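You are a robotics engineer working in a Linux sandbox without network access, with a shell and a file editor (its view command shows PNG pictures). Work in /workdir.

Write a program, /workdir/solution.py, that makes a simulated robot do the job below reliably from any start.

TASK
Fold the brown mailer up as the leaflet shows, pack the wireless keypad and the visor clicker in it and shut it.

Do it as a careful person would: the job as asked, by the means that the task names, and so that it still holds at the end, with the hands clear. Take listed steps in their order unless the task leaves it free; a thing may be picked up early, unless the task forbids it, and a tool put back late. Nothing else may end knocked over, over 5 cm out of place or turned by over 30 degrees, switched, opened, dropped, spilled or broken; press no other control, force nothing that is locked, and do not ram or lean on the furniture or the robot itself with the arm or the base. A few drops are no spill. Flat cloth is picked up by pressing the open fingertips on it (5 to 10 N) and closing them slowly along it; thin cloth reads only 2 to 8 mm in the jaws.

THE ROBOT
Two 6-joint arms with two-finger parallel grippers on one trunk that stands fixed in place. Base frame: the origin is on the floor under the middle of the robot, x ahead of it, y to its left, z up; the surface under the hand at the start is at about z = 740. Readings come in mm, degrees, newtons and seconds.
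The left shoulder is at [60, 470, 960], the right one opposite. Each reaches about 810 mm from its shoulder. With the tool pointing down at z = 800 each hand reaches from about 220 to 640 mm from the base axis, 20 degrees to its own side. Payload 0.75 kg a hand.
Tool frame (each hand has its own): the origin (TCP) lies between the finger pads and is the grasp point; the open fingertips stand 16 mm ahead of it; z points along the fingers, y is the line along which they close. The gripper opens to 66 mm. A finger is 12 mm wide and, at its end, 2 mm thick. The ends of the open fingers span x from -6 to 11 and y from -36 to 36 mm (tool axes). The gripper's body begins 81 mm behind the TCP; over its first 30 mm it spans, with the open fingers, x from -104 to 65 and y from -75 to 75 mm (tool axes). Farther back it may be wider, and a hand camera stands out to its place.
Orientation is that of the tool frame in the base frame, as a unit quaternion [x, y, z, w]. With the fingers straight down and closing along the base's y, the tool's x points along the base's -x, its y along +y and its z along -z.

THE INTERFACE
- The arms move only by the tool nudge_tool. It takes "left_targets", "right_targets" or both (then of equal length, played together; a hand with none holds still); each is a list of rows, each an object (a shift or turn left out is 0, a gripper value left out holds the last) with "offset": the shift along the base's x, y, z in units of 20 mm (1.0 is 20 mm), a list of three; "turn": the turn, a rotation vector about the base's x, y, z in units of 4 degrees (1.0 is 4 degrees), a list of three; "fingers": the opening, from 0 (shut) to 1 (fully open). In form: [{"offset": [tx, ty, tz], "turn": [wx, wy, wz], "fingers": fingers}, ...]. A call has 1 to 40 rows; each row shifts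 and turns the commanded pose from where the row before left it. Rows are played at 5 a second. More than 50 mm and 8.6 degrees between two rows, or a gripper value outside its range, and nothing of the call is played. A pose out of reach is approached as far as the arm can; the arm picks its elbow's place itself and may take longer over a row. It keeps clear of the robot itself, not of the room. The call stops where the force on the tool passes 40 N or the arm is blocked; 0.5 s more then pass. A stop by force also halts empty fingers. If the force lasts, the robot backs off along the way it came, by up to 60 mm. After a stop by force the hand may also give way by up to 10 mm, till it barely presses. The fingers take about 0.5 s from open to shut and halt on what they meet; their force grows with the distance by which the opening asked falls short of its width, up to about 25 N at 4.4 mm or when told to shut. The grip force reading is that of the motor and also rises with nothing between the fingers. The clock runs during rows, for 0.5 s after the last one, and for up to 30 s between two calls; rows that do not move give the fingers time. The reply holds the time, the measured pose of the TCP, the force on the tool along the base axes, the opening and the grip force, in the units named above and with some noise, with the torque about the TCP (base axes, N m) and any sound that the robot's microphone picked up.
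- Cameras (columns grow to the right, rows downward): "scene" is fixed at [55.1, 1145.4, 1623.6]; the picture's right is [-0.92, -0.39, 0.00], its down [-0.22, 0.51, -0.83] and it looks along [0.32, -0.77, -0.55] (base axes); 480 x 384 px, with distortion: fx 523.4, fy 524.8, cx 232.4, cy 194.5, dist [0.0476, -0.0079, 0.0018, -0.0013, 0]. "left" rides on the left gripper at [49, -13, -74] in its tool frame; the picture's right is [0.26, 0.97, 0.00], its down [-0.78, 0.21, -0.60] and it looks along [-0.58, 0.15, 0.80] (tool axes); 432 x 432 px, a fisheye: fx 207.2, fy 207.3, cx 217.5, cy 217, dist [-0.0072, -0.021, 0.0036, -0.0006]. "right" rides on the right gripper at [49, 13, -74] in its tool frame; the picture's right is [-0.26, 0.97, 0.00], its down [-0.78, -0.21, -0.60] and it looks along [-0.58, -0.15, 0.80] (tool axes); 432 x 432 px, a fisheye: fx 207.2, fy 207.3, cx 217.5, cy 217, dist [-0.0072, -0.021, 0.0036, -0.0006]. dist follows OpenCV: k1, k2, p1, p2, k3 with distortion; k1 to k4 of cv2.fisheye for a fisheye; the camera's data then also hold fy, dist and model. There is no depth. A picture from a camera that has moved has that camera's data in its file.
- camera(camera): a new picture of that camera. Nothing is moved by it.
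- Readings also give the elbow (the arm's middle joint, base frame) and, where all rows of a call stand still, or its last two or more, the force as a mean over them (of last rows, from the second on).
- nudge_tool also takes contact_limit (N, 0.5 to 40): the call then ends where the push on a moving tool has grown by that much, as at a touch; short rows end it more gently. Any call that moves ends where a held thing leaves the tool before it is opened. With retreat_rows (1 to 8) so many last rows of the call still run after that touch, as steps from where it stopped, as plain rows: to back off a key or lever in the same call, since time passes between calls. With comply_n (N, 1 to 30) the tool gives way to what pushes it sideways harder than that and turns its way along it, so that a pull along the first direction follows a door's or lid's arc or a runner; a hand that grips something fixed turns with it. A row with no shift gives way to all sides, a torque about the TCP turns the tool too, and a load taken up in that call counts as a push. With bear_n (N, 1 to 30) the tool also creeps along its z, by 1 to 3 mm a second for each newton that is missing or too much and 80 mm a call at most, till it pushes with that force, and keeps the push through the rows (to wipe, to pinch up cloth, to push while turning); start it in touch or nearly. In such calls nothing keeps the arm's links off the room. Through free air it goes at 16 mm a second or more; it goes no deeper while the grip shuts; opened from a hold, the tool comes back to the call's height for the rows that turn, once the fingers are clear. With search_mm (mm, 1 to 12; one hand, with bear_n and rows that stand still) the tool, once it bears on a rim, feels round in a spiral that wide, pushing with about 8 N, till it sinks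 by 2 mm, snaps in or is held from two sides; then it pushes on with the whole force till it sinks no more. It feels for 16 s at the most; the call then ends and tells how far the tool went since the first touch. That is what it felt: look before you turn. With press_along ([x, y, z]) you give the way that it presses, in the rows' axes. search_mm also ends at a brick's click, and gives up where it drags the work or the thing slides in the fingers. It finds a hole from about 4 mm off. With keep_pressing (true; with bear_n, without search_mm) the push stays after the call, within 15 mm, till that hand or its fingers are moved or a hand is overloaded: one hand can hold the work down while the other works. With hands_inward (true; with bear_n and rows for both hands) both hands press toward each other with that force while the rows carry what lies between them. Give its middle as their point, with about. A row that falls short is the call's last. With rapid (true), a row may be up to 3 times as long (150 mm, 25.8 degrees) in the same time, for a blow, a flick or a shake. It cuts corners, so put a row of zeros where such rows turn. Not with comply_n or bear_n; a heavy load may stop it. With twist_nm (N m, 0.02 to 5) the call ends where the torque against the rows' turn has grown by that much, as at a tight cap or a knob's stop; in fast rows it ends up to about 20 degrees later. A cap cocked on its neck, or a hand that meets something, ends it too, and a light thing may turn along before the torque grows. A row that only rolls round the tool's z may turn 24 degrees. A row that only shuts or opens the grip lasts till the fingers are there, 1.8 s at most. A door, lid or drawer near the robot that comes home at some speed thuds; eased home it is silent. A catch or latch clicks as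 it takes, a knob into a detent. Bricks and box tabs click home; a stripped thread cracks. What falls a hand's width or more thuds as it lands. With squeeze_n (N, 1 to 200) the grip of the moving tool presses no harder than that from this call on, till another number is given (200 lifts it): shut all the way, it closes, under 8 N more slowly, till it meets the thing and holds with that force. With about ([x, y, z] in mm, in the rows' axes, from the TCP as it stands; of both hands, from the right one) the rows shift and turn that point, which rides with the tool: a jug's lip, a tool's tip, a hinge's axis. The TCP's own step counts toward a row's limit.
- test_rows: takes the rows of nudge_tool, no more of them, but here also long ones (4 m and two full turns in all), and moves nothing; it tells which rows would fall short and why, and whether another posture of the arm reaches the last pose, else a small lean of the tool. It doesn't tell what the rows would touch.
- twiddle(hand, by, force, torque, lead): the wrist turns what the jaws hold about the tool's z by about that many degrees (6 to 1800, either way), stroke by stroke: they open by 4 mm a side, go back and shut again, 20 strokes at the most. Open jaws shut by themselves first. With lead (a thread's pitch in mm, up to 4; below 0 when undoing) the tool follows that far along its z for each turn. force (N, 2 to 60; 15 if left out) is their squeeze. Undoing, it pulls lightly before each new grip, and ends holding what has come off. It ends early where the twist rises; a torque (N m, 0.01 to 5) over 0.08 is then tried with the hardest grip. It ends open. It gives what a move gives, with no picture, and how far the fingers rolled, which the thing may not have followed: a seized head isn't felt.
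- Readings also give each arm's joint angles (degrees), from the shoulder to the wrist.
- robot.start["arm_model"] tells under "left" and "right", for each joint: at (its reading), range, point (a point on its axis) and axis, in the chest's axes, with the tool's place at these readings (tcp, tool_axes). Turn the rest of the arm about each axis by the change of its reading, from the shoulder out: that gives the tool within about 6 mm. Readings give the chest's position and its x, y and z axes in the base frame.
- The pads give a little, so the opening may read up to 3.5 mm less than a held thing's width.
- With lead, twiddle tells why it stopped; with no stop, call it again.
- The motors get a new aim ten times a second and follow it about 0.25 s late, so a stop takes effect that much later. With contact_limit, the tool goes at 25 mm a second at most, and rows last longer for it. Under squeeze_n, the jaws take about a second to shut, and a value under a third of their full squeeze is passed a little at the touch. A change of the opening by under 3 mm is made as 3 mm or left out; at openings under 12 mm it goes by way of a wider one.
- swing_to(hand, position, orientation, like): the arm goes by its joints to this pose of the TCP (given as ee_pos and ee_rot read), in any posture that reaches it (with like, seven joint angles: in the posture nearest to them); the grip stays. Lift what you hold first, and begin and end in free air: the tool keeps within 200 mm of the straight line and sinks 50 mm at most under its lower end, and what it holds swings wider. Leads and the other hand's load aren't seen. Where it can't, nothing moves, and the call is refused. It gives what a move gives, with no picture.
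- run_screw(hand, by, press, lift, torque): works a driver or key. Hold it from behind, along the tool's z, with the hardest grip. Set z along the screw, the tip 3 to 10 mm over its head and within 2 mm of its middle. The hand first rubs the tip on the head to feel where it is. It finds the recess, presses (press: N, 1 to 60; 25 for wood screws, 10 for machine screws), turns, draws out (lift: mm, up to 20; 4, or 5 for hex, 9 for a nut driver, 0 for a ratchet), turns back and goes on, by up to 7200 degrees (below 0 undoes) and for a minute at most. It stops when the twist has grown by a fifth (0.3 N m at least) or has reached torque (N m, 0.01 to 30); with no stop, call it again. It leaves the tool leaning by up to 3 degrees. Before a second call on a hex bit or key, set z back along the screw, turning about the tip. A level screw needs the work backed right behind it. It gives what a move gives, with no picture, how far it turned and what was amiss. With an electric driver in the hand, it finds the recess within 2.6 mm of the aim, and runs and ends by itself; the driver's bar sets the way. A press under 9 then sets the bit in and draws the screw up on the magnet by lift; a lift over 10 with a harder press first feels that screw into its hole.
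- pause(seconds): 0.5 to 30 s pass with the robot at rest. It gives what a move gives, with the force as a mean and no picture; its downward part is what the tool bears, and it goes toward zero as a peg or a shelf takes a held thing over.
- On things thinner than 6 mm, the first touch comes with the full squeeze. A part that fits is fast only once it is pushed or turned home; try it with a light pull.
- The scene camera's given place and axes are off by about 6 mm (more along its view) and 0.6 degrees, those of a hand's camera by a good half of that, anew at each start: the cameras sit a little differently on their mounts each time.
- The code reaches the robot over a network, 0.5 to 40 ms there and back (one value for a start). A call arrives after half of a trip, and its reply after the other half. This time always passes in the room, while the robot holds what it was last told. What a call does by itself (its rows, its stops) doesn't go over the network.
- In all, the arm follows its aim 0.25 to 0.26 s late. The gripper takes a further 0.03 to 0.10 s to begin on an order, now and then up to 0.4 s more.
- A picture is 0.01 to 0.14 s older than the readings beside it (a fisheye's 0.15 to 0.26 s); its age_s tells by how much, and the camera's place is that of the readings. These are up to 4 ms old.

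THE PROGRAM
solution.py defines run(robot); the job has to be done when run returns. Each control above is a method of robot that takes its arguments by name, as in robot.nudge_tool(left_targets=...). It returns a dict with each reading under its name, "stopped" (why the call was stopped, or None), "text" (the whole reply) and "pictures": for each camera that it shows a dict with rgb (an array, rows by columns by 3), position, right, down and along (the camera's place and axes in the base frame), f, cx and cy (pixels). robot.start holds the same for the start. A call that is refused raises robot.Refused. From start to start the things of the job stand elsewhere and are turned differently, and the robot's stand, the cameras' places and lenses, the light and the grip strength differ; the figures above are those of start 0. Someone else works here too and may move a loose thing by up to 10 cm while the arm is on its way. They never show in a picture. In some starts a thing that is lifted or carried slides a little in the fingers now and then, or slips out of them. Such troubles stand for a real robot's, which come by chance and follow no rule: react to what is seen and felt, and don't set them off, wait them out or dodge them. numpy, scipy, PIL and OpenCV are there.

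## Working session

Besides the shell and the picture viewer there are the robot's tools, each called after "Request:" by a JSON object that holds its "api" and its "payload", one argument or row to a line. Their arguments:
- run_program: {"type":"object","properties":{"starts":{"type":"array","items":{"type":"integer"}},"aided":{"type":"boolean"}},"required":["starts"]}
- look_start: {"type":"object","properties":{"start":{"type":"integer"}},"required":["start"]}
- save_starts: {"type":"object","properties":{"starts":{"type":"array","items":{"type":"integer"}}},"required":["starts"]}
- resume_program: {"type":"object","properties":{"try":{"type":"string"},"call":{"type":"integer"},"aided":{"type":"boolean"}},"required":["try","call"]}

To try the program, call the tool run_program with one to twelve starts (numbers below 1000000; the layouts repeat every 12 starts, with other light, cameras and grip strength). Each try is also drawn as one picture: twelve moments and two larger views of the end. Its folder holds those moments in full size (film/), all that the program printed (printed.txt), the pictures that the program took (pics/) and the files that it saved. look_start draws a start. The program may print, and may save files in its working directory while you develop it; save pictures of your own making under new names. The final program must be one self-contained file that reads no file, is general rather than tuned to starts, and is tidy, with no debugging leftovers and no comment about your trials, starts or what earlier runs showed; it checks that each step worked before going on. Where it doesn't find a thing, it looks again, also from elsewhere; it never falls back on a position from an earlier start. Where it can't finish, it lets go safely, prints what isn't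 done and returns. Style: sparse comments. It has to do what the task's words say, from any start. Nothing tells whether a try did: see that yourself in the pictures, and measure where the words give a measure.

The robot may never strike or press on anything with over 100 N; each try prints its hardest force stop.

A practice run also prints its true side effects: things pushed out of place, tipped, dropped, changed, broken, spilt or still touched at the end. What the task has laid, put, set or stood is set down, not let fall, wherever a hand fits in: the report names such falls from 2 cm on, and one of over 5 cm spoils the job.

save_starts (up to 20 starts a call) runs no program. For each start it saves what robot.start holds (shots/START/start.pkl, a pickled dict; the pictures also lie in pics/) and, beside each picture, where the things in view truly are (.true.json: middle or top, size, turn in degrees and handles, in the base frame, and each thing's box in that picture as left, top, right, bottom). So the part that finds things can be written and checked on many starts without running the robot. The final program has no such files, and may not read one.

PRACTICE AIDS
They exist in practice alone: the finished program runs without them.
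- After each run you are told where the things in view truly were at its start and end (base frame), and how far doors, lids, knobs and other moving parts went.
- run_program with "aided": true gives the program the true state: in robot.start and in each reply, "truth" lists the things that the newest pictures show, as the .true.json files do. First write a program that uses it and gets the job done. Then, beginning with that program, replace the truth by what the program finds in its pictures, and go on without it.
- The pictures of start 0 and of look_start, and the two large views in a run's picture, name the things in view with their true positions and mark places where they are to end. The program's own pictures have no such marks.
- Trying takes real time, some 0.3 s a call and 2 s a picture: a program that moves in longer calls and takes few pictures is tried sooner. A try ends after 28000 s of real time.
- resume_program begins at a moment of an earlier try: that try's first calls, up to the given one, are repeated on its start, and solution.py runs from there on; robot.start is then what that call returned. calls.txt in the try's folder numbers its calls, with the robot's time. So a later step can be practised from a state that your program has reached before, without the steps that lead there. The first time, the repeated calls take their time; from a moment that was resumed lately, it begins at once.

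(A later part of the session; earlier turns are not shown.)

```bash
cd /workdir && ls && wc -l src/*.py dev/*.py && cat src/a_geom.py src/b_model.py
```

```text
dev
pics
runs
shots
solution.py
src
start0
tools_truth.py
v
   190 src/a_geom.py
    82 src/b_model.py
    80 src/c_fit.py
   211 src/d_arms.py
    49 src/e_calib.py
    88 src/f_shape.py
    74 src/g_world.py
   162 src/h_touch.py
    30 dev/base.py
    20 dev/cal1.py
    23 dev/cal2.py
    33 dev/e1.py
    41 dev/e2.py
    31 dev/e3.py
    30 dev/e4.py
    34 dev/e5.py
    34 dev/e5_walls.py
    12 dev/e6.py
    53 dev/exp.py
    46 dev/fit0.py
     9 dev/fk.py
    11 dev/fr1.py
    16 dev/g1.py
    25 dev/g2.py
    73 dev/harness.py
    40 dev/kin.py
   936 dev/lib.py
     6 dev/mk.py
    40 dev/off.py
    12 dev/r1.py
     7 dev/r2.py
    13 dev/sd.py
    18 dev/sheet.py
     8 dev/t1.py
     9 dev/t2.py
    10 dev/t3.py
    10 dev/t4.py
     5 dev/t5.py
     8 dev/t6.py
     6 dev/t7.py
    19 dev/top.py
  2604 total
import cv2
import numpy as np
from numpy.linalg import inv, norm
from scipy.ndimage import gaussian_filter, map_coordinates
from scipy.optimize import least_squares
from scipy.spatial import ConvexHull
from scipy.spatial.transform import Rotation

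TABLE = 740.0
HANDS = ("left", "right")
SIDE = {"left": -1, "right": 1}
OTHER = {"left": "right", "right": "left"}
UP = np.array([0.0, 0.0, 1.0])


class Trouble(Exception):
    """A step that could not be done."""


# ---------------------------------------------------------------- geometry

def pose(p=(0, 0, 0), R=np.eye(3)):
    T = np.eye(4)
    T[:3, :3], T[:3, 3] = R, p
    return T


def unit(v):
    v = np.asarray(v, float)
    return v / (norm(v, axis=-1, keepdims=True) + 1e-12)


def sin(deg):
    return np.sin(np.radians(deg))


def cos(deg):
    return np.cos(np.radians(deg))


def heading(v):
    return np.degrees(np.arctan2(v[1], v[0]))


def wrap(deg):
    return (deg + 180) % 360 - 180


def rot(axis, deg):
    R, i, j = np.eye(3), (axis + 1) % 3, (axis + 2) % 3
    R[i, i] = R[j, j] = cos(deg)
    R[j, i], R[i, j] = sin(deg), -sin(deg)
    return R


def turn(vector):
    return cv2.Rodrigues(np.radians(np.asarray(vector, float)))[0]


def turn_of(R):
    return Rotation.from_matrix(R[:3, :3]).as_rotvec(degrees=True)


def aim(z, y):
    z, y = unit(z), np.asarray(y, float)
    y = unit(y - z * (y @ z))
    return np.array([np.cross(y, z), y, z]).T


def at(T, points):
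    return np.asarray(points, float) @ T[:3, :3].T + T[:3, 3]


def small(x):
    return pose(x[:3], turn(x[3:6]))


def on_table(x, y, yaw):
    return pose((x, y, TABLE), rot(2, yaw))


def shifted(T, v):
    return pose(T[:3, 3] + v, T[:3, :3])


def between(A, B, t):
    R = turn(t * turn_of(B[:3, :3] @ A[:3, :3].T)) @ A[:3, :3]
    return pose(A[:3, 3] + t * (B[:3, 3] - A[:3, 3]), R)


DOWN = aim((0, 0, -1), (0, 1, 0))


# -------------------------------------------------------------- kinematics

Q_LOW = np.array([-175.0, -104, 2, -175, -105, -175])
Q_HIGH = np.array([175.0, 70, 178, 175, 126, 175])
FLANGE = aim((1, 0, 0), (0, 1, 0))
UPPER_ARM = np.hypot(60, 300)


def shoulder(hand):
    return np.array([60.0, -470.0 * SIDE[hand], 960.0])


def chain(hand, q):
    """The tool's pose, and a point and the axis of each joint."""
    s, p, R = SIDE[hand], shoulder(hand), np.eye(3)
    links = ((2, s, q[0], (0, 0, 0)), (1, 1, q[1], (60, 0, 300)), (1, 1, q[2] - 90, (200, 0, 0)),
             (0, s, q[3], (100, 0, 0)), (1, 1, q[4], (105, 0, 0)), (0, s, q[5], (95, 0, 0)))
    points, axes = [], []
    for axis, sign, angle, link in links:
        points.append(p)
        axes.append(sign * R[:, axis])
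        R = R @ rot(axis, sign * angle)
        p = p + R @ link
    return pose(p, R @ FLANGE), np.array(points), np.array(axes)


def forward(hand, q):
    return chain(hand, q)[0]


def postures(hand, T):
    """Both wrist postures that give this pose, whatever the joints' ranges."""
    s, w = SIDE[hand], T[:3, 3] - 200 * T[:3, 2] - shoulder(hand)
    r, d = np.hypot(w[0], w[1]), norm(w)
    if not 20 < d < UPPER_ARM + 299.9:
        return []
    lean = 90 - heading((r, w[2])) - np.degrees(np.arccos((UPPER_ARM ** 2 + d * d - 9e4) / (2 * UPPER_ARM * d)))
    q2 = lean - heading((300, 60))
    dip = heading((r - UPPER_ARM * sin(lean), UPPER_ARM * cos(lean) - w[2]))
    R = (rot(2, heading(w)) @ rot(1, dip)).T @ T[:3, :3] @ FLANGE.T
    bend = np.degrees(np.arccos(np.clip(R[0, 0], -1, 1)))
    return [np.array([s * heading(w), q2, dip + 90 - q2, s * heading((-k * R[2, 0], k * R[1, 0])), k * bend,
                      s * heading((k * R[0, 2], k * R[0, 1]))]) for k in (1, -1)]


# ----------------------------------------------------------------- cameras

class View:
    """One picture with its lens and its place."""

    def __init__(self, picture):
        self.rgb = np.asarray(picture["rgb"])
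        self.lens = picture
        self.fisheye = picture.get("model") == "fisheye"
        self.dist = np.array(picture.get("dist", np.zeros(5)), float)
        self.focus = np.array([picture["f"], picture.get("fy", picture["f"])])
        self.centre = np.array([picture["cx"], picture["cy"]])
        u, _, v = np.linalg.svd(np.array([picture["right"], picture["down"], picture["along"]], float).T)
        self.given = pose(picture["position"], u @ v)
        self.T = self.given
        self.smooth = gaussian_filter(self.rgb.astype(np.float32), (0.6, 0.6, 0))
        self.light = self.smooth.mean(2)
        self.white = np.percentile(self.light, 85)
        self.warm = (self.smooth[..., 0] - self.smooth[..., 2]) / (3 * self.light + 0.1 * self.white)

    def project(self, points, T=None):
        T = self.T if T is None else T
        Q, d = (np.asarray(points, float) - T[:3, 3]) @ T[:3, :3], self.dist
        if self.fisheye:
            r = np.hypot(Q[..., 0], Q[..., 1]) + 1e-9
            a = np.minimum(np.arctan2(r, Q[..., 2]), 1.7)
            b = a * a
            xy = Q[..., :2] * (a * (1 + b * (d[0] + b * (d[1] + b * (d[2] + b * d[3])))) / r)[..., None]
        else:
            x, y = np.moveaxis(np.clip(Q[..., :2] / np.maximum(Q[..., 2:], 1), -1.2, 1.2), -1, 0)
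            b = x * x + y * y
            k = 1 + b * (d[0] + b * (d[1] + b * d[4]))
            xy = np.stack([x * k + 2 * d[2] * x * y + d[3] * (b + 2 * x * x),
                           y * k + d[2] * (b + 2 * y * y) + 2 * d[3] * x * y], -1)
        return xy * self.focus + self.centre

    def rays(self, pixels, T=None):
        T = self.T if T is None else T
        want = (np.asarray(pixels, float) - self.centre) / self.focus
        xy = want.copy()
        for _ in range(7):
            r = norm(xy, axis=-1, keepdims=True) + 1e-9
            D = np.concatenate([xy * np.sin(r) / r, np.cos(r)] if self.fisheye else [xy, np.ones_like(r)], -1)
            xy += want - (self.project(100 * D, np.eye(4)) - self.centre) / self.focus
        return unit(D) @ T[:3, :3].T

    def inside(self, pixels, border=3):
        ok = np.all((pixels > border) & (pixels < np.array(self.light.shape[::-1]) - 1 - border), -1)
        return ok & (norm(pixels - self.centre, axis=-1) < 218 - border) if self.fisheye else ok

    def sample(self, layer, pixels):
        return map_coordinates(layer, [pixels[..., 1], pixels[..., 0]], order=1, mode="nearest")


# -------------------------------------------------------------- the mailer
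# Its frame lies on the table under the middle of the floor panel: x to the right, y toward the lid.

CARD = 3.0
HALF_X, HALF_Y, WALL = 88.5, 56.5, 61.0


def both_halves(half):
    return half + [(-x, y) for x, y in reversed(half)]


def blank():
    """Panel name: parent, a point of its crease, the way it lies from there, its outline."""
    panels = {
        "floor": (None, (0, 0), (0, 1), both_halves([(88.5, -56.5), (88.5, 56.5)])),
        "front": ("floor", (0, -56.5), (0, -1), both_halves([(85, -117.3), (85, -56.5)])),
        "back": ("floor", (0, 56.5), (0, 1), both_halves([(85, 56.5), (85, 117.5)])),
        "lid": ("back", (0, 117.5), (0, 1), both_halves([(77, 117.5), (77, 227)])),
        "tuck": ("lid", (0, 227), (0, 1), both_halves([(72, 227), (72, 264), (69.5, 273), (63, 279.5), (54, 282)])),
    }
    ear = [(85, 59), (133, 59), (137, 63), (137, 99.5), (113, 114.5), (85, 114.5)]
    wing = [(77, 120), (90, 123), (102, 130), (112, 139.5), (121, 151.5), (128, 166), (128, 202.5), (77, 221.5)]
    for hand, s in SIDE.items():
        for name, parent, x, outline in (
                ("front ear", "front", 85, [(x, -y) for x, y in reversed(ear)]),
                ("back ear", "back", 85, ear),
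                ("outer", "floor", 88.5, [(88.5, -57.7), (149.3, -57.7), (149.3, 57.7), (88.5, 57.7)]),
                ("top", hand + " outer", 149.3, [(149.3, -53.7), (156.3, -53.7), (156.3, 53.7), (149.3, 53.7)]),
                ("inner", hand + " top", 156.3, [(156.3, -53.7), (215, -51.7), (215, 51.7), (156.3, 53.7)]),
                ("wing", "lid", 77, wing)):
            panels[hand + " " + name] = (parent, (s * x, 0), (s, 0), [(s * a, b) for a, b in outline[::s]])
    return {name: (parent, np.array([*crease, CARD / 2]), np.array([*way, 0.0]), np.array(outline, float))
            for name, (parent, crease, way, outline) in panels.items()}


PANELS = blank()
CREASES = [name for name in PANELS if name != "floor"]


def unfold(M, angles):
    """For each panel, the transform from the flat blank to where it is now."""
    frames = {"floor": M}
    for name in CREASES:
        parent, crease, way, _ = PANELS[name]
        R = turn(np.cross(way, UP) * angles.get(name, 0.0))
        frames[name] = frames[parent] @ pose(crease - R @ crease, R)
    return frames


def rim_samples(step=5.0):
    """Points along each panel's outline: the panel, the point, the outward normal."""
    rows = []
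    for k, (_, _, _, outline) in enumerate(PANELS.values()):
        for a, b in zip(outline, np.roll(outline, -1, 0)):
            n, out = int(norm(b - a) / step), unit((b[1] - a[1], a[0] - b[0]))
            rows += [(k, *(a + (b - a) * (i + 0.5) / n), CARD / 2, *out, 0) for i in range(n)]
    rows = np.array(rows)
    return rows[:, 0].astype(int), rows[:, 1:4], rows[:, 4:7]


RIM_PANEL, RIM_POINT, RIM_OUT = rim_samples()


def depth_in(outline, xy):
    """How far points lie inside a convex outline."""
    edge = np.roll(outline, -1, 0) - outline
    out = unit(edge[:, ::-1] * (1, -1))
    return ((outline * out).sum(1) - xy @ out.T).min(-1)


def cast(frames, eye, rays, grow=0.0):
    """For each ray, the distance to the first panel that it meets, and that panel's number."""
    best, which = np.full(len(rays), np.inf), np.full(len(rays), -1)
    for k, name in enumerate(PANELS):
        F = frames[name]
        o, d = (eye - F[:3, 3]) @ F[:3, :3], rays @ F[:3, :3]
        t = (CARD / 2 - o[2]) / np.where(np.abs(d[:, 2]) < 1e-6, 1e-6, d[:, 2])
        hit = (t > 0) & (t < best) & (depth_in(PANELS[name][3], o[:2] + t[:, None] * d[:, :2]) > -grow)
        best[hit], which[hit] = t[hit], k
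    return best, which
```

```bash
cd /workdir && cat src/d_arms.py src/f_shape.py
```

```text
# ---------------------------------------------------------------- the arms

STIFFNESS = np.array([2.8, 3.9, 5, 3, 3, 3])  # N m per degree
SAG = np.array([[0, 0.29, 0, 0.8, 0, 0], [0, 0.13, 0, 0.42, 0, 0]])  # degrees per N m of weight, each way


class Arm:
    """One arm: its calibration, the pose that it is told and the lag of its joints."""

    SPREAD = np.array([3, 3, 3, 4, 4, 4, 8, 8, 6, 3.5, 3.5, 8, 0.35, 0.35, 0.35])

    def __init__(self, hand, reply):
        self.hand = hand
        self.error = np.zeros(15)  # joint zeros, shift of the foot, camera mount
        self.lag = np.array([[-0.22, -0.1, -0.55, -0.05, -0.35, -0.25], [0.06, 0.8, 0.0, 0.2, 0.2, 0.15]])
        self.way = np.zeros(6)
        self.push = np.zeros(3)  # the force that the fingertips are to exert
        self.opening = 66.0
        self.update(reply)
        self.told = self.read
        self.goal = self.q

    def update(self, reply):
        h = self.hand
        self.read = pose(reply[h + "_ee_pos"], Rotation.from_quat(reply[h + "_ee_rot"]).as_matrix())
        self.angles = np.delete(np.array(reply[h + "_joint angles"], float), 2)
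        self.width = reply[h + "_grip_width"]
        self.force = np.array(reply.get(h + "_mean force", reply[h + "_ft_force"]), float)

    def corrected(self, read, angles, error):
        nominal, true = forward(self.hand, angles), forward(self.hand, angles + error[:6])
        return pose(read[:3, 3] + (true - nominal)[:3, 3] + error[6:9], true[:3, :3] @ nominal[:3, :3].T @ read[:3, :3])

    @property
    def T(self):
        return self.corrected(self.read, self.angles, self.error)

    @property
    def q(self):
        found = self.postures(self.T)
        return min(found, key=lambda q: np.abs(q - self.angles).sum()) if found else self.angles

    @property
    def target(self):
        return self.pose_at(self.goal)

    def pose_at(self, q):
        return shifted(forward(self.hand, q + self.error[:6]), self.error[6:9])

    def postures(self, T):
        return [q - self.error[:6] for q in postures(self.hand, shifted(T, -self.error[6:9]))]

    def solve(self, T, margin=2.0):
        """The joint readings for a true pose, with the wrist bent down and clear of its singularity."""
        for q in self.postures(T)[:1]:
            if q[4] > 8 + margin and np.all(q > Q_LOW + margin) and np.all(q < Q_HIGH - margin):
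                return q
        return None

    def lead(self, q, way):
        T, points, axes = chain(self.hand, q)
        masses = ((0.9, 1, points[1:3].mean(0)), (0.8, 2, points[3]), (0.2, 3, points[4]), (0.8, 5, at(T, (0, 0, -110))))
        weight = sum(9.81e-3 * kg * np.cross(points - p, axes)[:, 2] * (np.arange(6) <= last) for kg, last, p in masses)
        lag = self.lag + SAG * weight
        load = np.cross(axes, at(T, TIP) - points) @ self.push / 1000 / STIFFNESS
        told = q + load + np.where(way == 0, lag.mean(0), np.where(way < 0, lag[0], lag[1]))
        return forward(self.hand, np.clip(told, Q_LOW + 0.5, Q_HIGH - 0.5))


def rows_between(A, B):
    return int(max(norm(B[:3, 3] - A[:3, 3]) / 48, norm(turn_of(B @ inv(A))) / 8.3)) + 1


class Hands:
    """Moves both arms in true coordinates."""

    def __init__(self, robot):
        self.robot, self.reply = robot, robot.start
        self.arms = {h: Arm(h, robot.start) for h in HANDS}

    def __getitem__(self, hand):
        return self.arms[hand]

    def take(self, reply):
        self.reply = reply
        for arm in self.arms.values():
            arm.update(reply)

    def swing(self, hand, q):
        arm = self[hand]
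        T = arm.lead(q, np.zeros(6))
        self.take(self.robot.swing_to(hand=hand, position=T[:3, 3].tolist(), like=np.insert(q, 2, 0).tolist(),
                                      orientation=Rotation.from_matrix(T[:3, :3]).as_quat().tolist()))
        arm.told, arm.goal, arm.way = T, q, np.zeros(6)

    def send(self, told, still=0, **options):
        """Plays lists of commanded poses. Returns whether they ran to their end."""
        count = max(map(len, told.values()))
        rows = {h: [] for h in told}
        now = {h: self[h].told for h in told}
        for i in range(count):
            to = {h: path[min(i, len(path) - 1)] for h, path in told.items()}
            n = max(rows_between(now[h], to[h]) for h in told)
            for h in told:
                rows[h] += n * [{"offset": ((to[h] - now[h])[:3, 3] / (20 * n)).tolist(),
                                 "turn": (turn_of(to[h] @ inv(now[h])) / (4 * n)).tolist(),
                                 "fingers": self[h].opening / 66}]
            now = to
        for h in told:
            rows[h] += still * [{"fingers": self[h].opening / 66}]
        for i in range(0, len(rows[h]), 40):
            self.take(self.robot.nudge_tool(**{h + "_targets": r[i:i + 40] for h, r in rows.items()}, **options))
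            if self.reply["stopped"] or "out of reach" in self.reply["text"]:
                self.interrupted(told)
                return False
        for h in told:
            self[h].told = now[h]
        return True

    def interrupted(self, hands):
        for h in hands:
            arm = self[h]
            arm.told, arm.goal, arm.way, arm.push = arm.read, arm.q, np.zeros(6), np.zeros(3)

    def run(self, paths, still=0, pushes=None, **options):
        """Follows lists of joint readings, leading each joint by its friction. Pushes are forces along the way."""
        told = {}
        for h, path in paths.items():
            arm, told[h] = self[h], []
            last = arm.goal
            for i, q in enumerate(path):
                arm.push = arm.push if pushes is None else pushes[i]
                moved = np.abs(q - last) > 0.08
                arm.way = np.where(moved, np.sign(q - last), arm.way)
                last = np.where(moved, q, last)
                told[h].append(arm.lead(q, arm.way))
            arm.goal = path[-1]
        return self.send(told, still, **options)

    def joint_path(self, hand, poses):
        path = [self[hand].solve(T, 0.5) for T in poses]
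        if any(q is None for q in path):
            raise Trouble(f"the {hand} arm cannot reach")
        return path

    def line(self, hand, T, step=15.0, start=None):
        A = self[hand].target if start is None else start
        n = int(max(norm((T - A)[:3, 3]) / step, norm(turn_of(T @ inv(A))) / min(6.0, step))) + 1
        return [between(A, T, (i + 1) / n) for i in range(n)]

    def follow(self, hand, poses, still=0, **options):
        return self.run({hand: self.joint_path(hand, poses)}, still, **options)

    def move(self, hand, T, step=15.0, still=0, **options):
        return self.follow(hand, self.line(hand, T, step), still, **options)

    def arc(self, hand, q, start=None):
        start = self[hand].goal if start is None else start
        n = int(np.max(np.abs(q - start) * (1.8, 1.8, 1.8, 1, 1, 1)) / 7) + 1
        return [start + (q - start) * (i + 1) / n for i in range(n)]

    def settle(self, hand, within=1.0, tries=5):
        """Works the friction out of a hand that is in free air."""
        arm = self[hand]
        for _ in range(tries):
            if norm(at(arm.T, (0, 0, 16)) - at(arm.target, (0, 0, 16))) < within:
                break
            miss = arm.goal - arm.q
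            for j in np.flatnonzero(arm.way):
                k = int(arm.way[j] > 0)
                arm.lag[k, j] += np.clip(0.8 * miss[j], -0.7, 0.7) * (j not in (3, 5))
            arm.way = np.where(np.abs(miss) > (0.05, 0.06, 0.07, 0.3, 0.15, 0.5), np.sign(miss), 0)
            self.send({hand: [arm.lead(arm.goal, arm.way)]}, 1)
        arm.way = np.zeros(6)
        self.send({hand: [arm.lead(arm.goal, arm.way)]})
        return norm((arm.T - arm.target)[:3, 3])

    def touch(self, hand, way=-UP, most=16):
        """Creeps on till the fingertips are held back. Returns whether they were."""
        arm, start = self[hand], self[hand].target
        for step in range(2, most + 1, 2):
            self.follow(hand, [shifted(start, step * way)])
            if (at(arm.target, TIP) - at(arm.T, TIP)) @ way > 2.8:
                return True
        return False

    def press(self, hand, newtons):
        """Bears down where the hand is now."""
        arm = self[hand]
        arm.goal, arm.way, arm.push = arm.q, np.array([0, np.sign(newtons), 0, 0, 0, 0]), -newtons * UP
        self.send({hand: [between(arm.told, arm.lead(arm.goal, arm.way), t) for t in (0.5, 1)]}, 1)

    def grip(self, hand, opening, **options):
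        self[hand].opening = opening
        self.send({hand: [self[hand].told]}, 3, **options)
        return self[hand].width

    def look(self, camera):
        view = View(self.robot.camera(camera=camera)["pictures"][camera])
        view.camera = camera
        if camera in HANDS:
            arm = self[camera]
            view.read, view.angles = arm.read, arm.angles
            view.T = self.camera_pose(view, arm.error)
        return view

    def camera_pose(self, view, error):
        tool = self[view.camera].corrected(view.read, view.angles, error)
        return tool @ inv(view.read) @ view.given @ small(error[9:])


# ------------------------------------------------------- the hand's shape

class Solid:
    """A convex body, from slices (z, x from, x to, y from, y to)."""

    def __init__(self, *slices, step=15.0):
        rings = np.array([[(a, c, z), (b, c, z), (b, d, z), (a, d, z)] for z, a, b, c, d in slices], float)
        self.slices, corners = slices, rings.reshape(-1, 3)
        self.low, self.high = corners.min(0), corners.max(0)
        self.planes = np.unique(ConvexHull(corners).equations.round(3), axis=0)
        edges = [*zip(corners, np.roll(rings, 1, 1).reshape(-1, 3)), *zip(corners[:-4], corners[4:])]
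        self.points = np.unique(np.vstack([np.linspace(a, b, int(norm(b - a) / step) + 2) for a, b in edges]), axis=0)

    def gap(self, T, points):
        """The least distance to the points, up to FAR."""
        P = (points - T[:3, 3]) @ T[:3, :3]
        P = P[((P > self.low - FAR) & (P < self.high + FAR)).all(1)]
        return (P @ self.planes[:, :3].T + self.planes[:, 3]).max(1, initial=-np.inf).min(initial=FAR)


FAR = 30.0
FINGER = Solid((16, -3, 8, 0, 2), (0, -6.5, 11.5, 0, 8.5), (-25, -15.5, 21, 0, 18), (-52, -26, 31.5, 1, 26),
               (-73, -17, 25, 3, 25), step=8.0)
BODY = [Solid((-72, -14, 25, -76, 76), (-101, -14, 25, -76, 76)),
        Solid((-72, 25, 62, -24, 24), (-83, 25, 67, -24, 24), (-93, 25, 60, -24, 24)),
        Solid((-80, -37, 20, -20, 20), (-135, -37, 20, -22, 22), (-230, -30, 30, -32, 32)),
        Solid((-98, -112, -106, -23, 23), (-120, -123, -37, -23, 23), (-143, -78, -37, -23, 23))]
FOREARM = Solid((0, -32, 32, -35, 35), (330, -32, 32, -35, 35), step=25.0)
TIP = np.array([2.5, 0, 16])


def hand_parts(T, opening):
    """The hand's solids with their poses; the two fingers come first."""
    return [(FINGER, T @ pose((0, s * opening / 2, 0), np.diag([1.0, s, 1]))) for s in (1, -1)] + [(b, T) for b in BODY]


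def arm_parts(arm, q, opening=None):
    T, joints, axes = chain(arm.hand, q + arm.error[:6])
    forearm = pose(joints[4] + arm.error[6:9], aim(joints[2] - joints[4], axes[4]))
    return hand_parts(shifted(T, arm.error[6:9]), arm.opening if opening is None else opening) + [(FOREARM, forearm)]


def surface(solids):
    return np.vstack([at(T, solid.points) for solid, T in solids])


def gap_to(solids, points):
    return min(solid.gap(T, points) for solid, T in solids)


def gap_between(A, B):
    return min(gap_to(A, surface(B)), gap_to(B, surface(A)))


def card_samples(step=8.0):
    rows = {}
    for k, (name, (_, _, _, outline)) in enumerate(PANELS.items()):
        low, high = outline.min(0), outline.max(0)
        grid = np.stack(np.meshgrid(*[np.arange(a + 3, b, step) for a, b in zip(low, high)]), -1).reshape(-1, 2)
        xy = np.vstack([grid[depth_in(outline, grid) > 2], outline, RIM_POINT[RIM_PANEL == k, :2]])
        rows[name] = np.c_[xy, np.full(len(xy), CARD / 2)]
    return rows


CARD_POINTS = card_samples()


def card_points(frames, without=()):
    return np.vstack([at(frames[name], P) for name, P in CARD_POINTS.items() if name not in without])


def lean(tilt, toward, roll=0):
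    """The tool, tilted to point toward a heading. Unrolled, its camera is below and its fingers close across."""
    return rot(2, toward) @ rot(1, -tilt) @ DOWN @ rot(2, roll)


def tip_at(point, R, tip=TIP):
    return pose(point - R @ tip, R)


def tip_against(point, way, R, opening=0.0, finger=0):
    """The pose in which a fingertip, or both, pushing along a way just meets the face through a point."""
    ys = [s * (opening / 2 + t) for s in ([finger] if finger else [1, -1]) for t in (0, 2)]
    corners = np.array([(x, y, 16) for x in (-3, 8) for y in ys]) @ R.T
    middle = corners.mean(0)
    return pose(point - middle - way * ((corners - middle) @ way).max(), R)
```

```bash
cd /workdir && cat src/g_world.py src/h_touch.py
```

```text
# ---------------------------------------------------- moving in free air

PLATE_X, PLATE_Z = 188.0, 850.0
PARK = np.array([25, 5, 95, 0, 75, 25.0])


class World:
    """What is known of the table top, and ways through it."""

    def __init__(self, hands):
        self.hands = hands
        self.M, self.angles = None, {}
        self.obstacles = {}

    def frames(self, **more):
        return unfold(self.M, {**self.angles, **more})

    def room(self, hand, other=None):
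        """A function that gives the clearance of a posture from the furniture and the other arm."""
        arm, mate = self.hands[hand], self.hands[OTHER[hand]]
        fixed = list(self.obstacles.values()) + (arm_parts(mate, mate.goal) if other is None else other)
        points = surface(fixed)

        def clearance(parts):
            P = surface(parts)
            plate = np.maximum(P[:, 0] - PLATE_X, P[:, 2] - PLATE_Z).min()
            return min(plate, surface(parts[2:])[:, 2].min() - TABLE, gap_to(parts, points), gap_to(fixed, P))

        return clearance

    def travel(self, hand, q, margin=14.0):
        """Goes to a posture through free air, by way of other postures if need be."""
        arm, room, card = self.hands[hand], self.room(hand), card_points(self.frames())

        def clearance(q):
            parts = arm_parts(arm, q)
            return min(room(parts), gap_to(parts, card), surface(parts[:2])[:, 2].min() - TABLE)

        def free(a, b):
            n = int(np.abs((b - a) * (9, 9, 7, 3, 4, 2)).sum() / 14) + 1
            for t in sorted(np.arange(1, n + 1) / n, key=lambda t: (t * 8) % 1):
                p = a + t * (b - a)
                need = min([margin] + [gap - 2 + 0.2 * np.abs((p - end) * (9, 9, 7, 3, 4, 2)).sum() for end, gap in ends])
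                if clearance(p) < need:
                    return False
            return True

        def near(q):
            T = arm.pose_at(q)
            way = rng.uniform(0, 90) * UP - rng.uniform(0, 70) * T[:3, 2] + rng.normal(0, 25, 3) * (tries > 6)
            return arm.solve(shifted(T, way))

        start, rng = arm.goal, np.random.default_rng(0)
        ends = [(end, clearance(end)) for end in (start, q)]
        forth, back, route = [[start]], [[q]], [q] if free(start, q) else None
        for tries in range(120):
            if route:
                break
            mine, theirs = (forth, back) if tries % 2 == 0 else (back, forth)
            branch = mine[rng.integers(len(mine))]
            via = near(branch[-1])
            if via is not None and tries > 12 and rng.random() < 0.4:
                via += rng.random() * (PARK - via) * (1, 1, 1, 1, 1, 0)
            if via is not None and free(branch[-1], via):
                mine.append(branch + [via])
                link = next((other for other in theirs if free(via, other[-1])), None)
                if link:
                    route = (mine[-1] + link[::-1] if mine is forth else link + mine[-1][::-1])[1:]
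        if not route:
            raise Trouble(f"the {hand} hand finds no free way")
        path = [p for a, b in zip([start] + route, route) for p in self.hands.arc(hand, b, a)]
        return self.hands.run({hand: path})


# ------------------------------------------------------ touching the card
# Strokes are planned in the mailer's frame.

def finger_tip(R, opening, way):
    """The pad's end of the finger that stands farthest along a way."""
    return TIP + (0, opening / 2 * np.sign(R[:, 1] @ way), 0)


def arc_point(crease, way, angle, r):
    return np.asarray(crease, float) + r * (cos(angle) * np.asarray(way, float) + sin(angle) * UP)


PRE = 9.0


class Folder(World):
    """Holding, dragging, lifting and pushing card."""

    def rate(self, hand, steps, opening=0.0, touch=(), room=None):
        """The least clearance along steps of (pose, crease angles); the fingers may meet the touched panels."""
        arm, room, worst = self.hands[hand], room or self.room(hand), FAR
        for T, angles in steps:
            q = arm.solve(self.M @ T, 3)
            if q is None:
                return -np.inf
            parts, frames = arm_parts(arm, q, opening), self.frames(**angles)
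            worst = min(worst, room(parts), gap_to(parts[:2], card_points(frames, touch)) + 3,
                        gap_to(parts[2:], card_points(frames)) - 3, q[4], 1.5 * (163 - q[2]), 3 * (q[2] - 17))
        return worst

    def choose(self, hand, options, plan, opening=0.0, touch=(), enough=14.0):
        """The first option whose plan leaves enough room, or else the roomiest."""
        room, best, most = self.room(hand), None, -2.0
        for option in options:
            gap = self.rate(hand, plan(option), opening, touch, room)
            if gap > most:
                best, most = option, gap
            if gap >= enough:
                break
        if best is None:
            raise Trouble(f"the {hand} hand has no room")
        print('choose', hand, best, round(most, 1))  # DEV
        return best

    def reach(self, hand, T, back, opening=0.0):
        """Brings a hand exactly to a pose, from a little way back."""
        H = self.hands
        if H[hand].opening != opening:
            H.grip(hand, opening)
        self.travel(hand, H.joint_path(hand, [self.M @ shifted(T, back)])[0])
        H.move(hand, self.M @ T, 8)
        H.settle(hand)

    def go(self, hand, poses, step=8.0, forces=None):
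        """Moves through poses, exerting a force at each."""
        H, path, pushes = self.hands, [], [self.hands[hand].push]
        for T, force in zip(poses, np.zeros((len(poses), 3)) if forces is None else forces):
            line = H.line(hand, self.M @ T, step, path[-1] if path else None)
            path += line
            pushes += list(np.linspace(pushes[-1], self.M[:3, :3] @ force, len(line) + 1)[1:])
        return H.follow(hand, path, 1, pushes=pushes[1:])

    def insist(self, hand, way, most=14.0):
        """Makes up for the arm's give in a push along a way."""
        arm, extra, way = self.hands[hand], 0.0, self.M[:3, :3] @ way
        T = arm.target
        for _ in range(5):
            miss = (at(T, TIP) - at(arm.T, TIP)) @ way
            if miss < 0.7 or extra >= most:
                break
            extra = min(extra + miss, most)
            self.hands.follow(hand, [shifted(T, extra * way)], 1)
        print('insist', round(extra, 1), round(miss, 1))  # DEV

    def hold(self, hand, point, R, newtons=20):
        self.reach(hand, tip_against(point + 5 * UP, -UP, R), 30 * UP)
        if not self.hands.touch(hand):
            raise Trouble(f"the {hand} hand does not feel the card")
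        self.hands.press(hand, newtons)

    def let_go(self, hand):
        self.hands.press(hand, 0)
        self.hands.move(hand, shifted(self.hands[hand].target, 25 * UP), 8)

    def park(self, hand):
        self.travel(hand, PARK)

    def drag(self, target, points, leans):
        """Slides the flat blank with a fingertip of each hand."""
        H = self.hands
        for h in HANDS:
            self.hold(h, points[h], leans[h], 10)
        start = {h: H[h].target for h in HANDS}
        grips = {h: at(inv(self.M) @ start[h], TIP) for h in HANDS}
        n = int(max(norm(at(target, p) - at(self.M, p)) for p in grips.values()) / 6) + 2
        H.run({h: H.joint_path(h, [tip_at(at(between(self.M, target, (i + 1) / n), grips[h]), start[h][:3, :3])
                                   for i in range(n)]) for h in HANDS}, 2)
        self.M = target
        for h in HANDS:
            H.press(h, 0)
        H.run({h: H.joint_path(h, H.line(h, shifted(H[h].target, 25 * UP), 8)) for h in HANDS})

    def fingertip(self, hand, way):
        T = inv(self.M) @ self.hands[hand].T
        return at(T, finger_tip(T[:3, :3], self.hands[hand].opening, way))

    def hook(self, hand, crease, way, length, top, stance):
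        """Lifts a flap off the table by the friction of a finger's pad on its edge, and lets it go again."""
        H, way = self.hands, np.asarray(way, float)
        self.reach(hand, hook_pose(crease, way, stance, 0, length + 3, 7), 35 * UP, 66.0)
        if not H.touch(hand):
            raise Trouble(f"the {hand} hand does not feel the table")
        z = self.fingertip(hand, way)[2]
        print('touch', self.fingertip(hand, way))  # DEV
        self.go(hand, [hook_pose(crease, way, stance, 0, r, z) for r in (length + 1, length - 2)], 2, [-6 * UP - 3 * way, -6 * UP - (PRE + 4) * way])
        print('in', self.fingertip(hand, way), inv(self.M)[:3,:3] @ H[hand].force)  # DEV
        angles = np.r_[0, 1.5, 3, np.linspace(6, top, 8)]
        self.go(hand, [hook_pose(crease, way, stance, a, length - 2, z) for a in angles], 6,
                [arc_point(0, way, a, -PRE) + arc_point(0, way, a + 90, a / 18) for a in angles])
        p = self.fingertip(hand, way) - crease; print('up', p, np.hypot(p @ way, p[2]))  # DEV
        self.go(hand, [hook_pose(crease, way, stance, top, length + 7, z)])


FINGERS = surface([(Solid(*FINGER.slices, step=2.0), T) for _, T in hand_parts(np.eye(4), 0)[:2]])


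def behind(angles, name, xy, R):
    """The pose in which the shut fingers, their tip at a place of the blank, meet a panel's outer face."""
    F = unfold(np.eye(4), angles)[name]
    T = tip_at(at(F, (*xy, 0)), R)
    P = at(inv(F) @ T, FINGERS)
    return shifted(T, -F[:3, 2] * P[depth_in(PANELS[name][3], P[:, :2]) > 0, 2].max(initial=0))


def shove_pose(crease, way, stance, angle, length, pitch=14.0, depth=14.0):
    """The open hand with its outer finger behind a flap's edge."""
    slant = min(angle + pitch, 90) - angle
    r, lag = length - 3 - depth * sin(angle + slant), depth * cos(angle + slant) + CARD / 2
    return hook_pose(crease, way, stance, angle - heading((r, lag)), np.hypot(r, lag), CARD / 2, pitch)


def hook_pose(crease, way, stance, angle, r, z=0.0, pitch=None):
    """The open hand with its outer fingertip on an arc round a crease. A stance is a lean along the crease and a roll."""
    sideways, roll = stance
    pitch = 9 + 0.35 * min(angle, 32) if pitch is None else pitch
    R = turn(np.cross(UP, way) * pitch) @ turn(np.multiply(way, sideways)) @ lean(0, heading(np.negative(way)), roll)
    return tip_at(arc_point(crease, way, angle, r) + z * UP, R, finger_tip(R, 66, way))


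# The back wall's angle: the fork's slope against it, its slant toward the lid and how far its roll trails.
FORK = np.array([(0, 30, 0, 0), (10, 30, 0, 9), (20, 27, 0, 6), (40, 20, 8, 5), (60, 10, 14, 5), (70, 3, 18, 2),
                 (85, -6, 21, 0), (105, -8, 22, 3), (112, -8, 23, 7), (132, -13, 28, 33)], float)


def fork_pose(angle, opening=66.0, x=74.0, r=45.0):
    """The right hand, coming from the side, with one finger under the back wall."""
    slope, slant, trail = [np.interp(angle, FORK[:, 0], column) for column in FORK.T[1:]]
    along, face, across = [arc_point(0, (0, 1, 0), angle + a, 1) for a in (0, 90, 90 - trail)]
    R = aim(-cos(slope) * (sin(slant) * along + (cos(slant), 0, 0)) - sin(slope) * face, across)
    return tip_at(r * along - CARD / 2 * face + (x, HALF_Y, CARD / 2), R, finger_tip(R, opening, -face))
```

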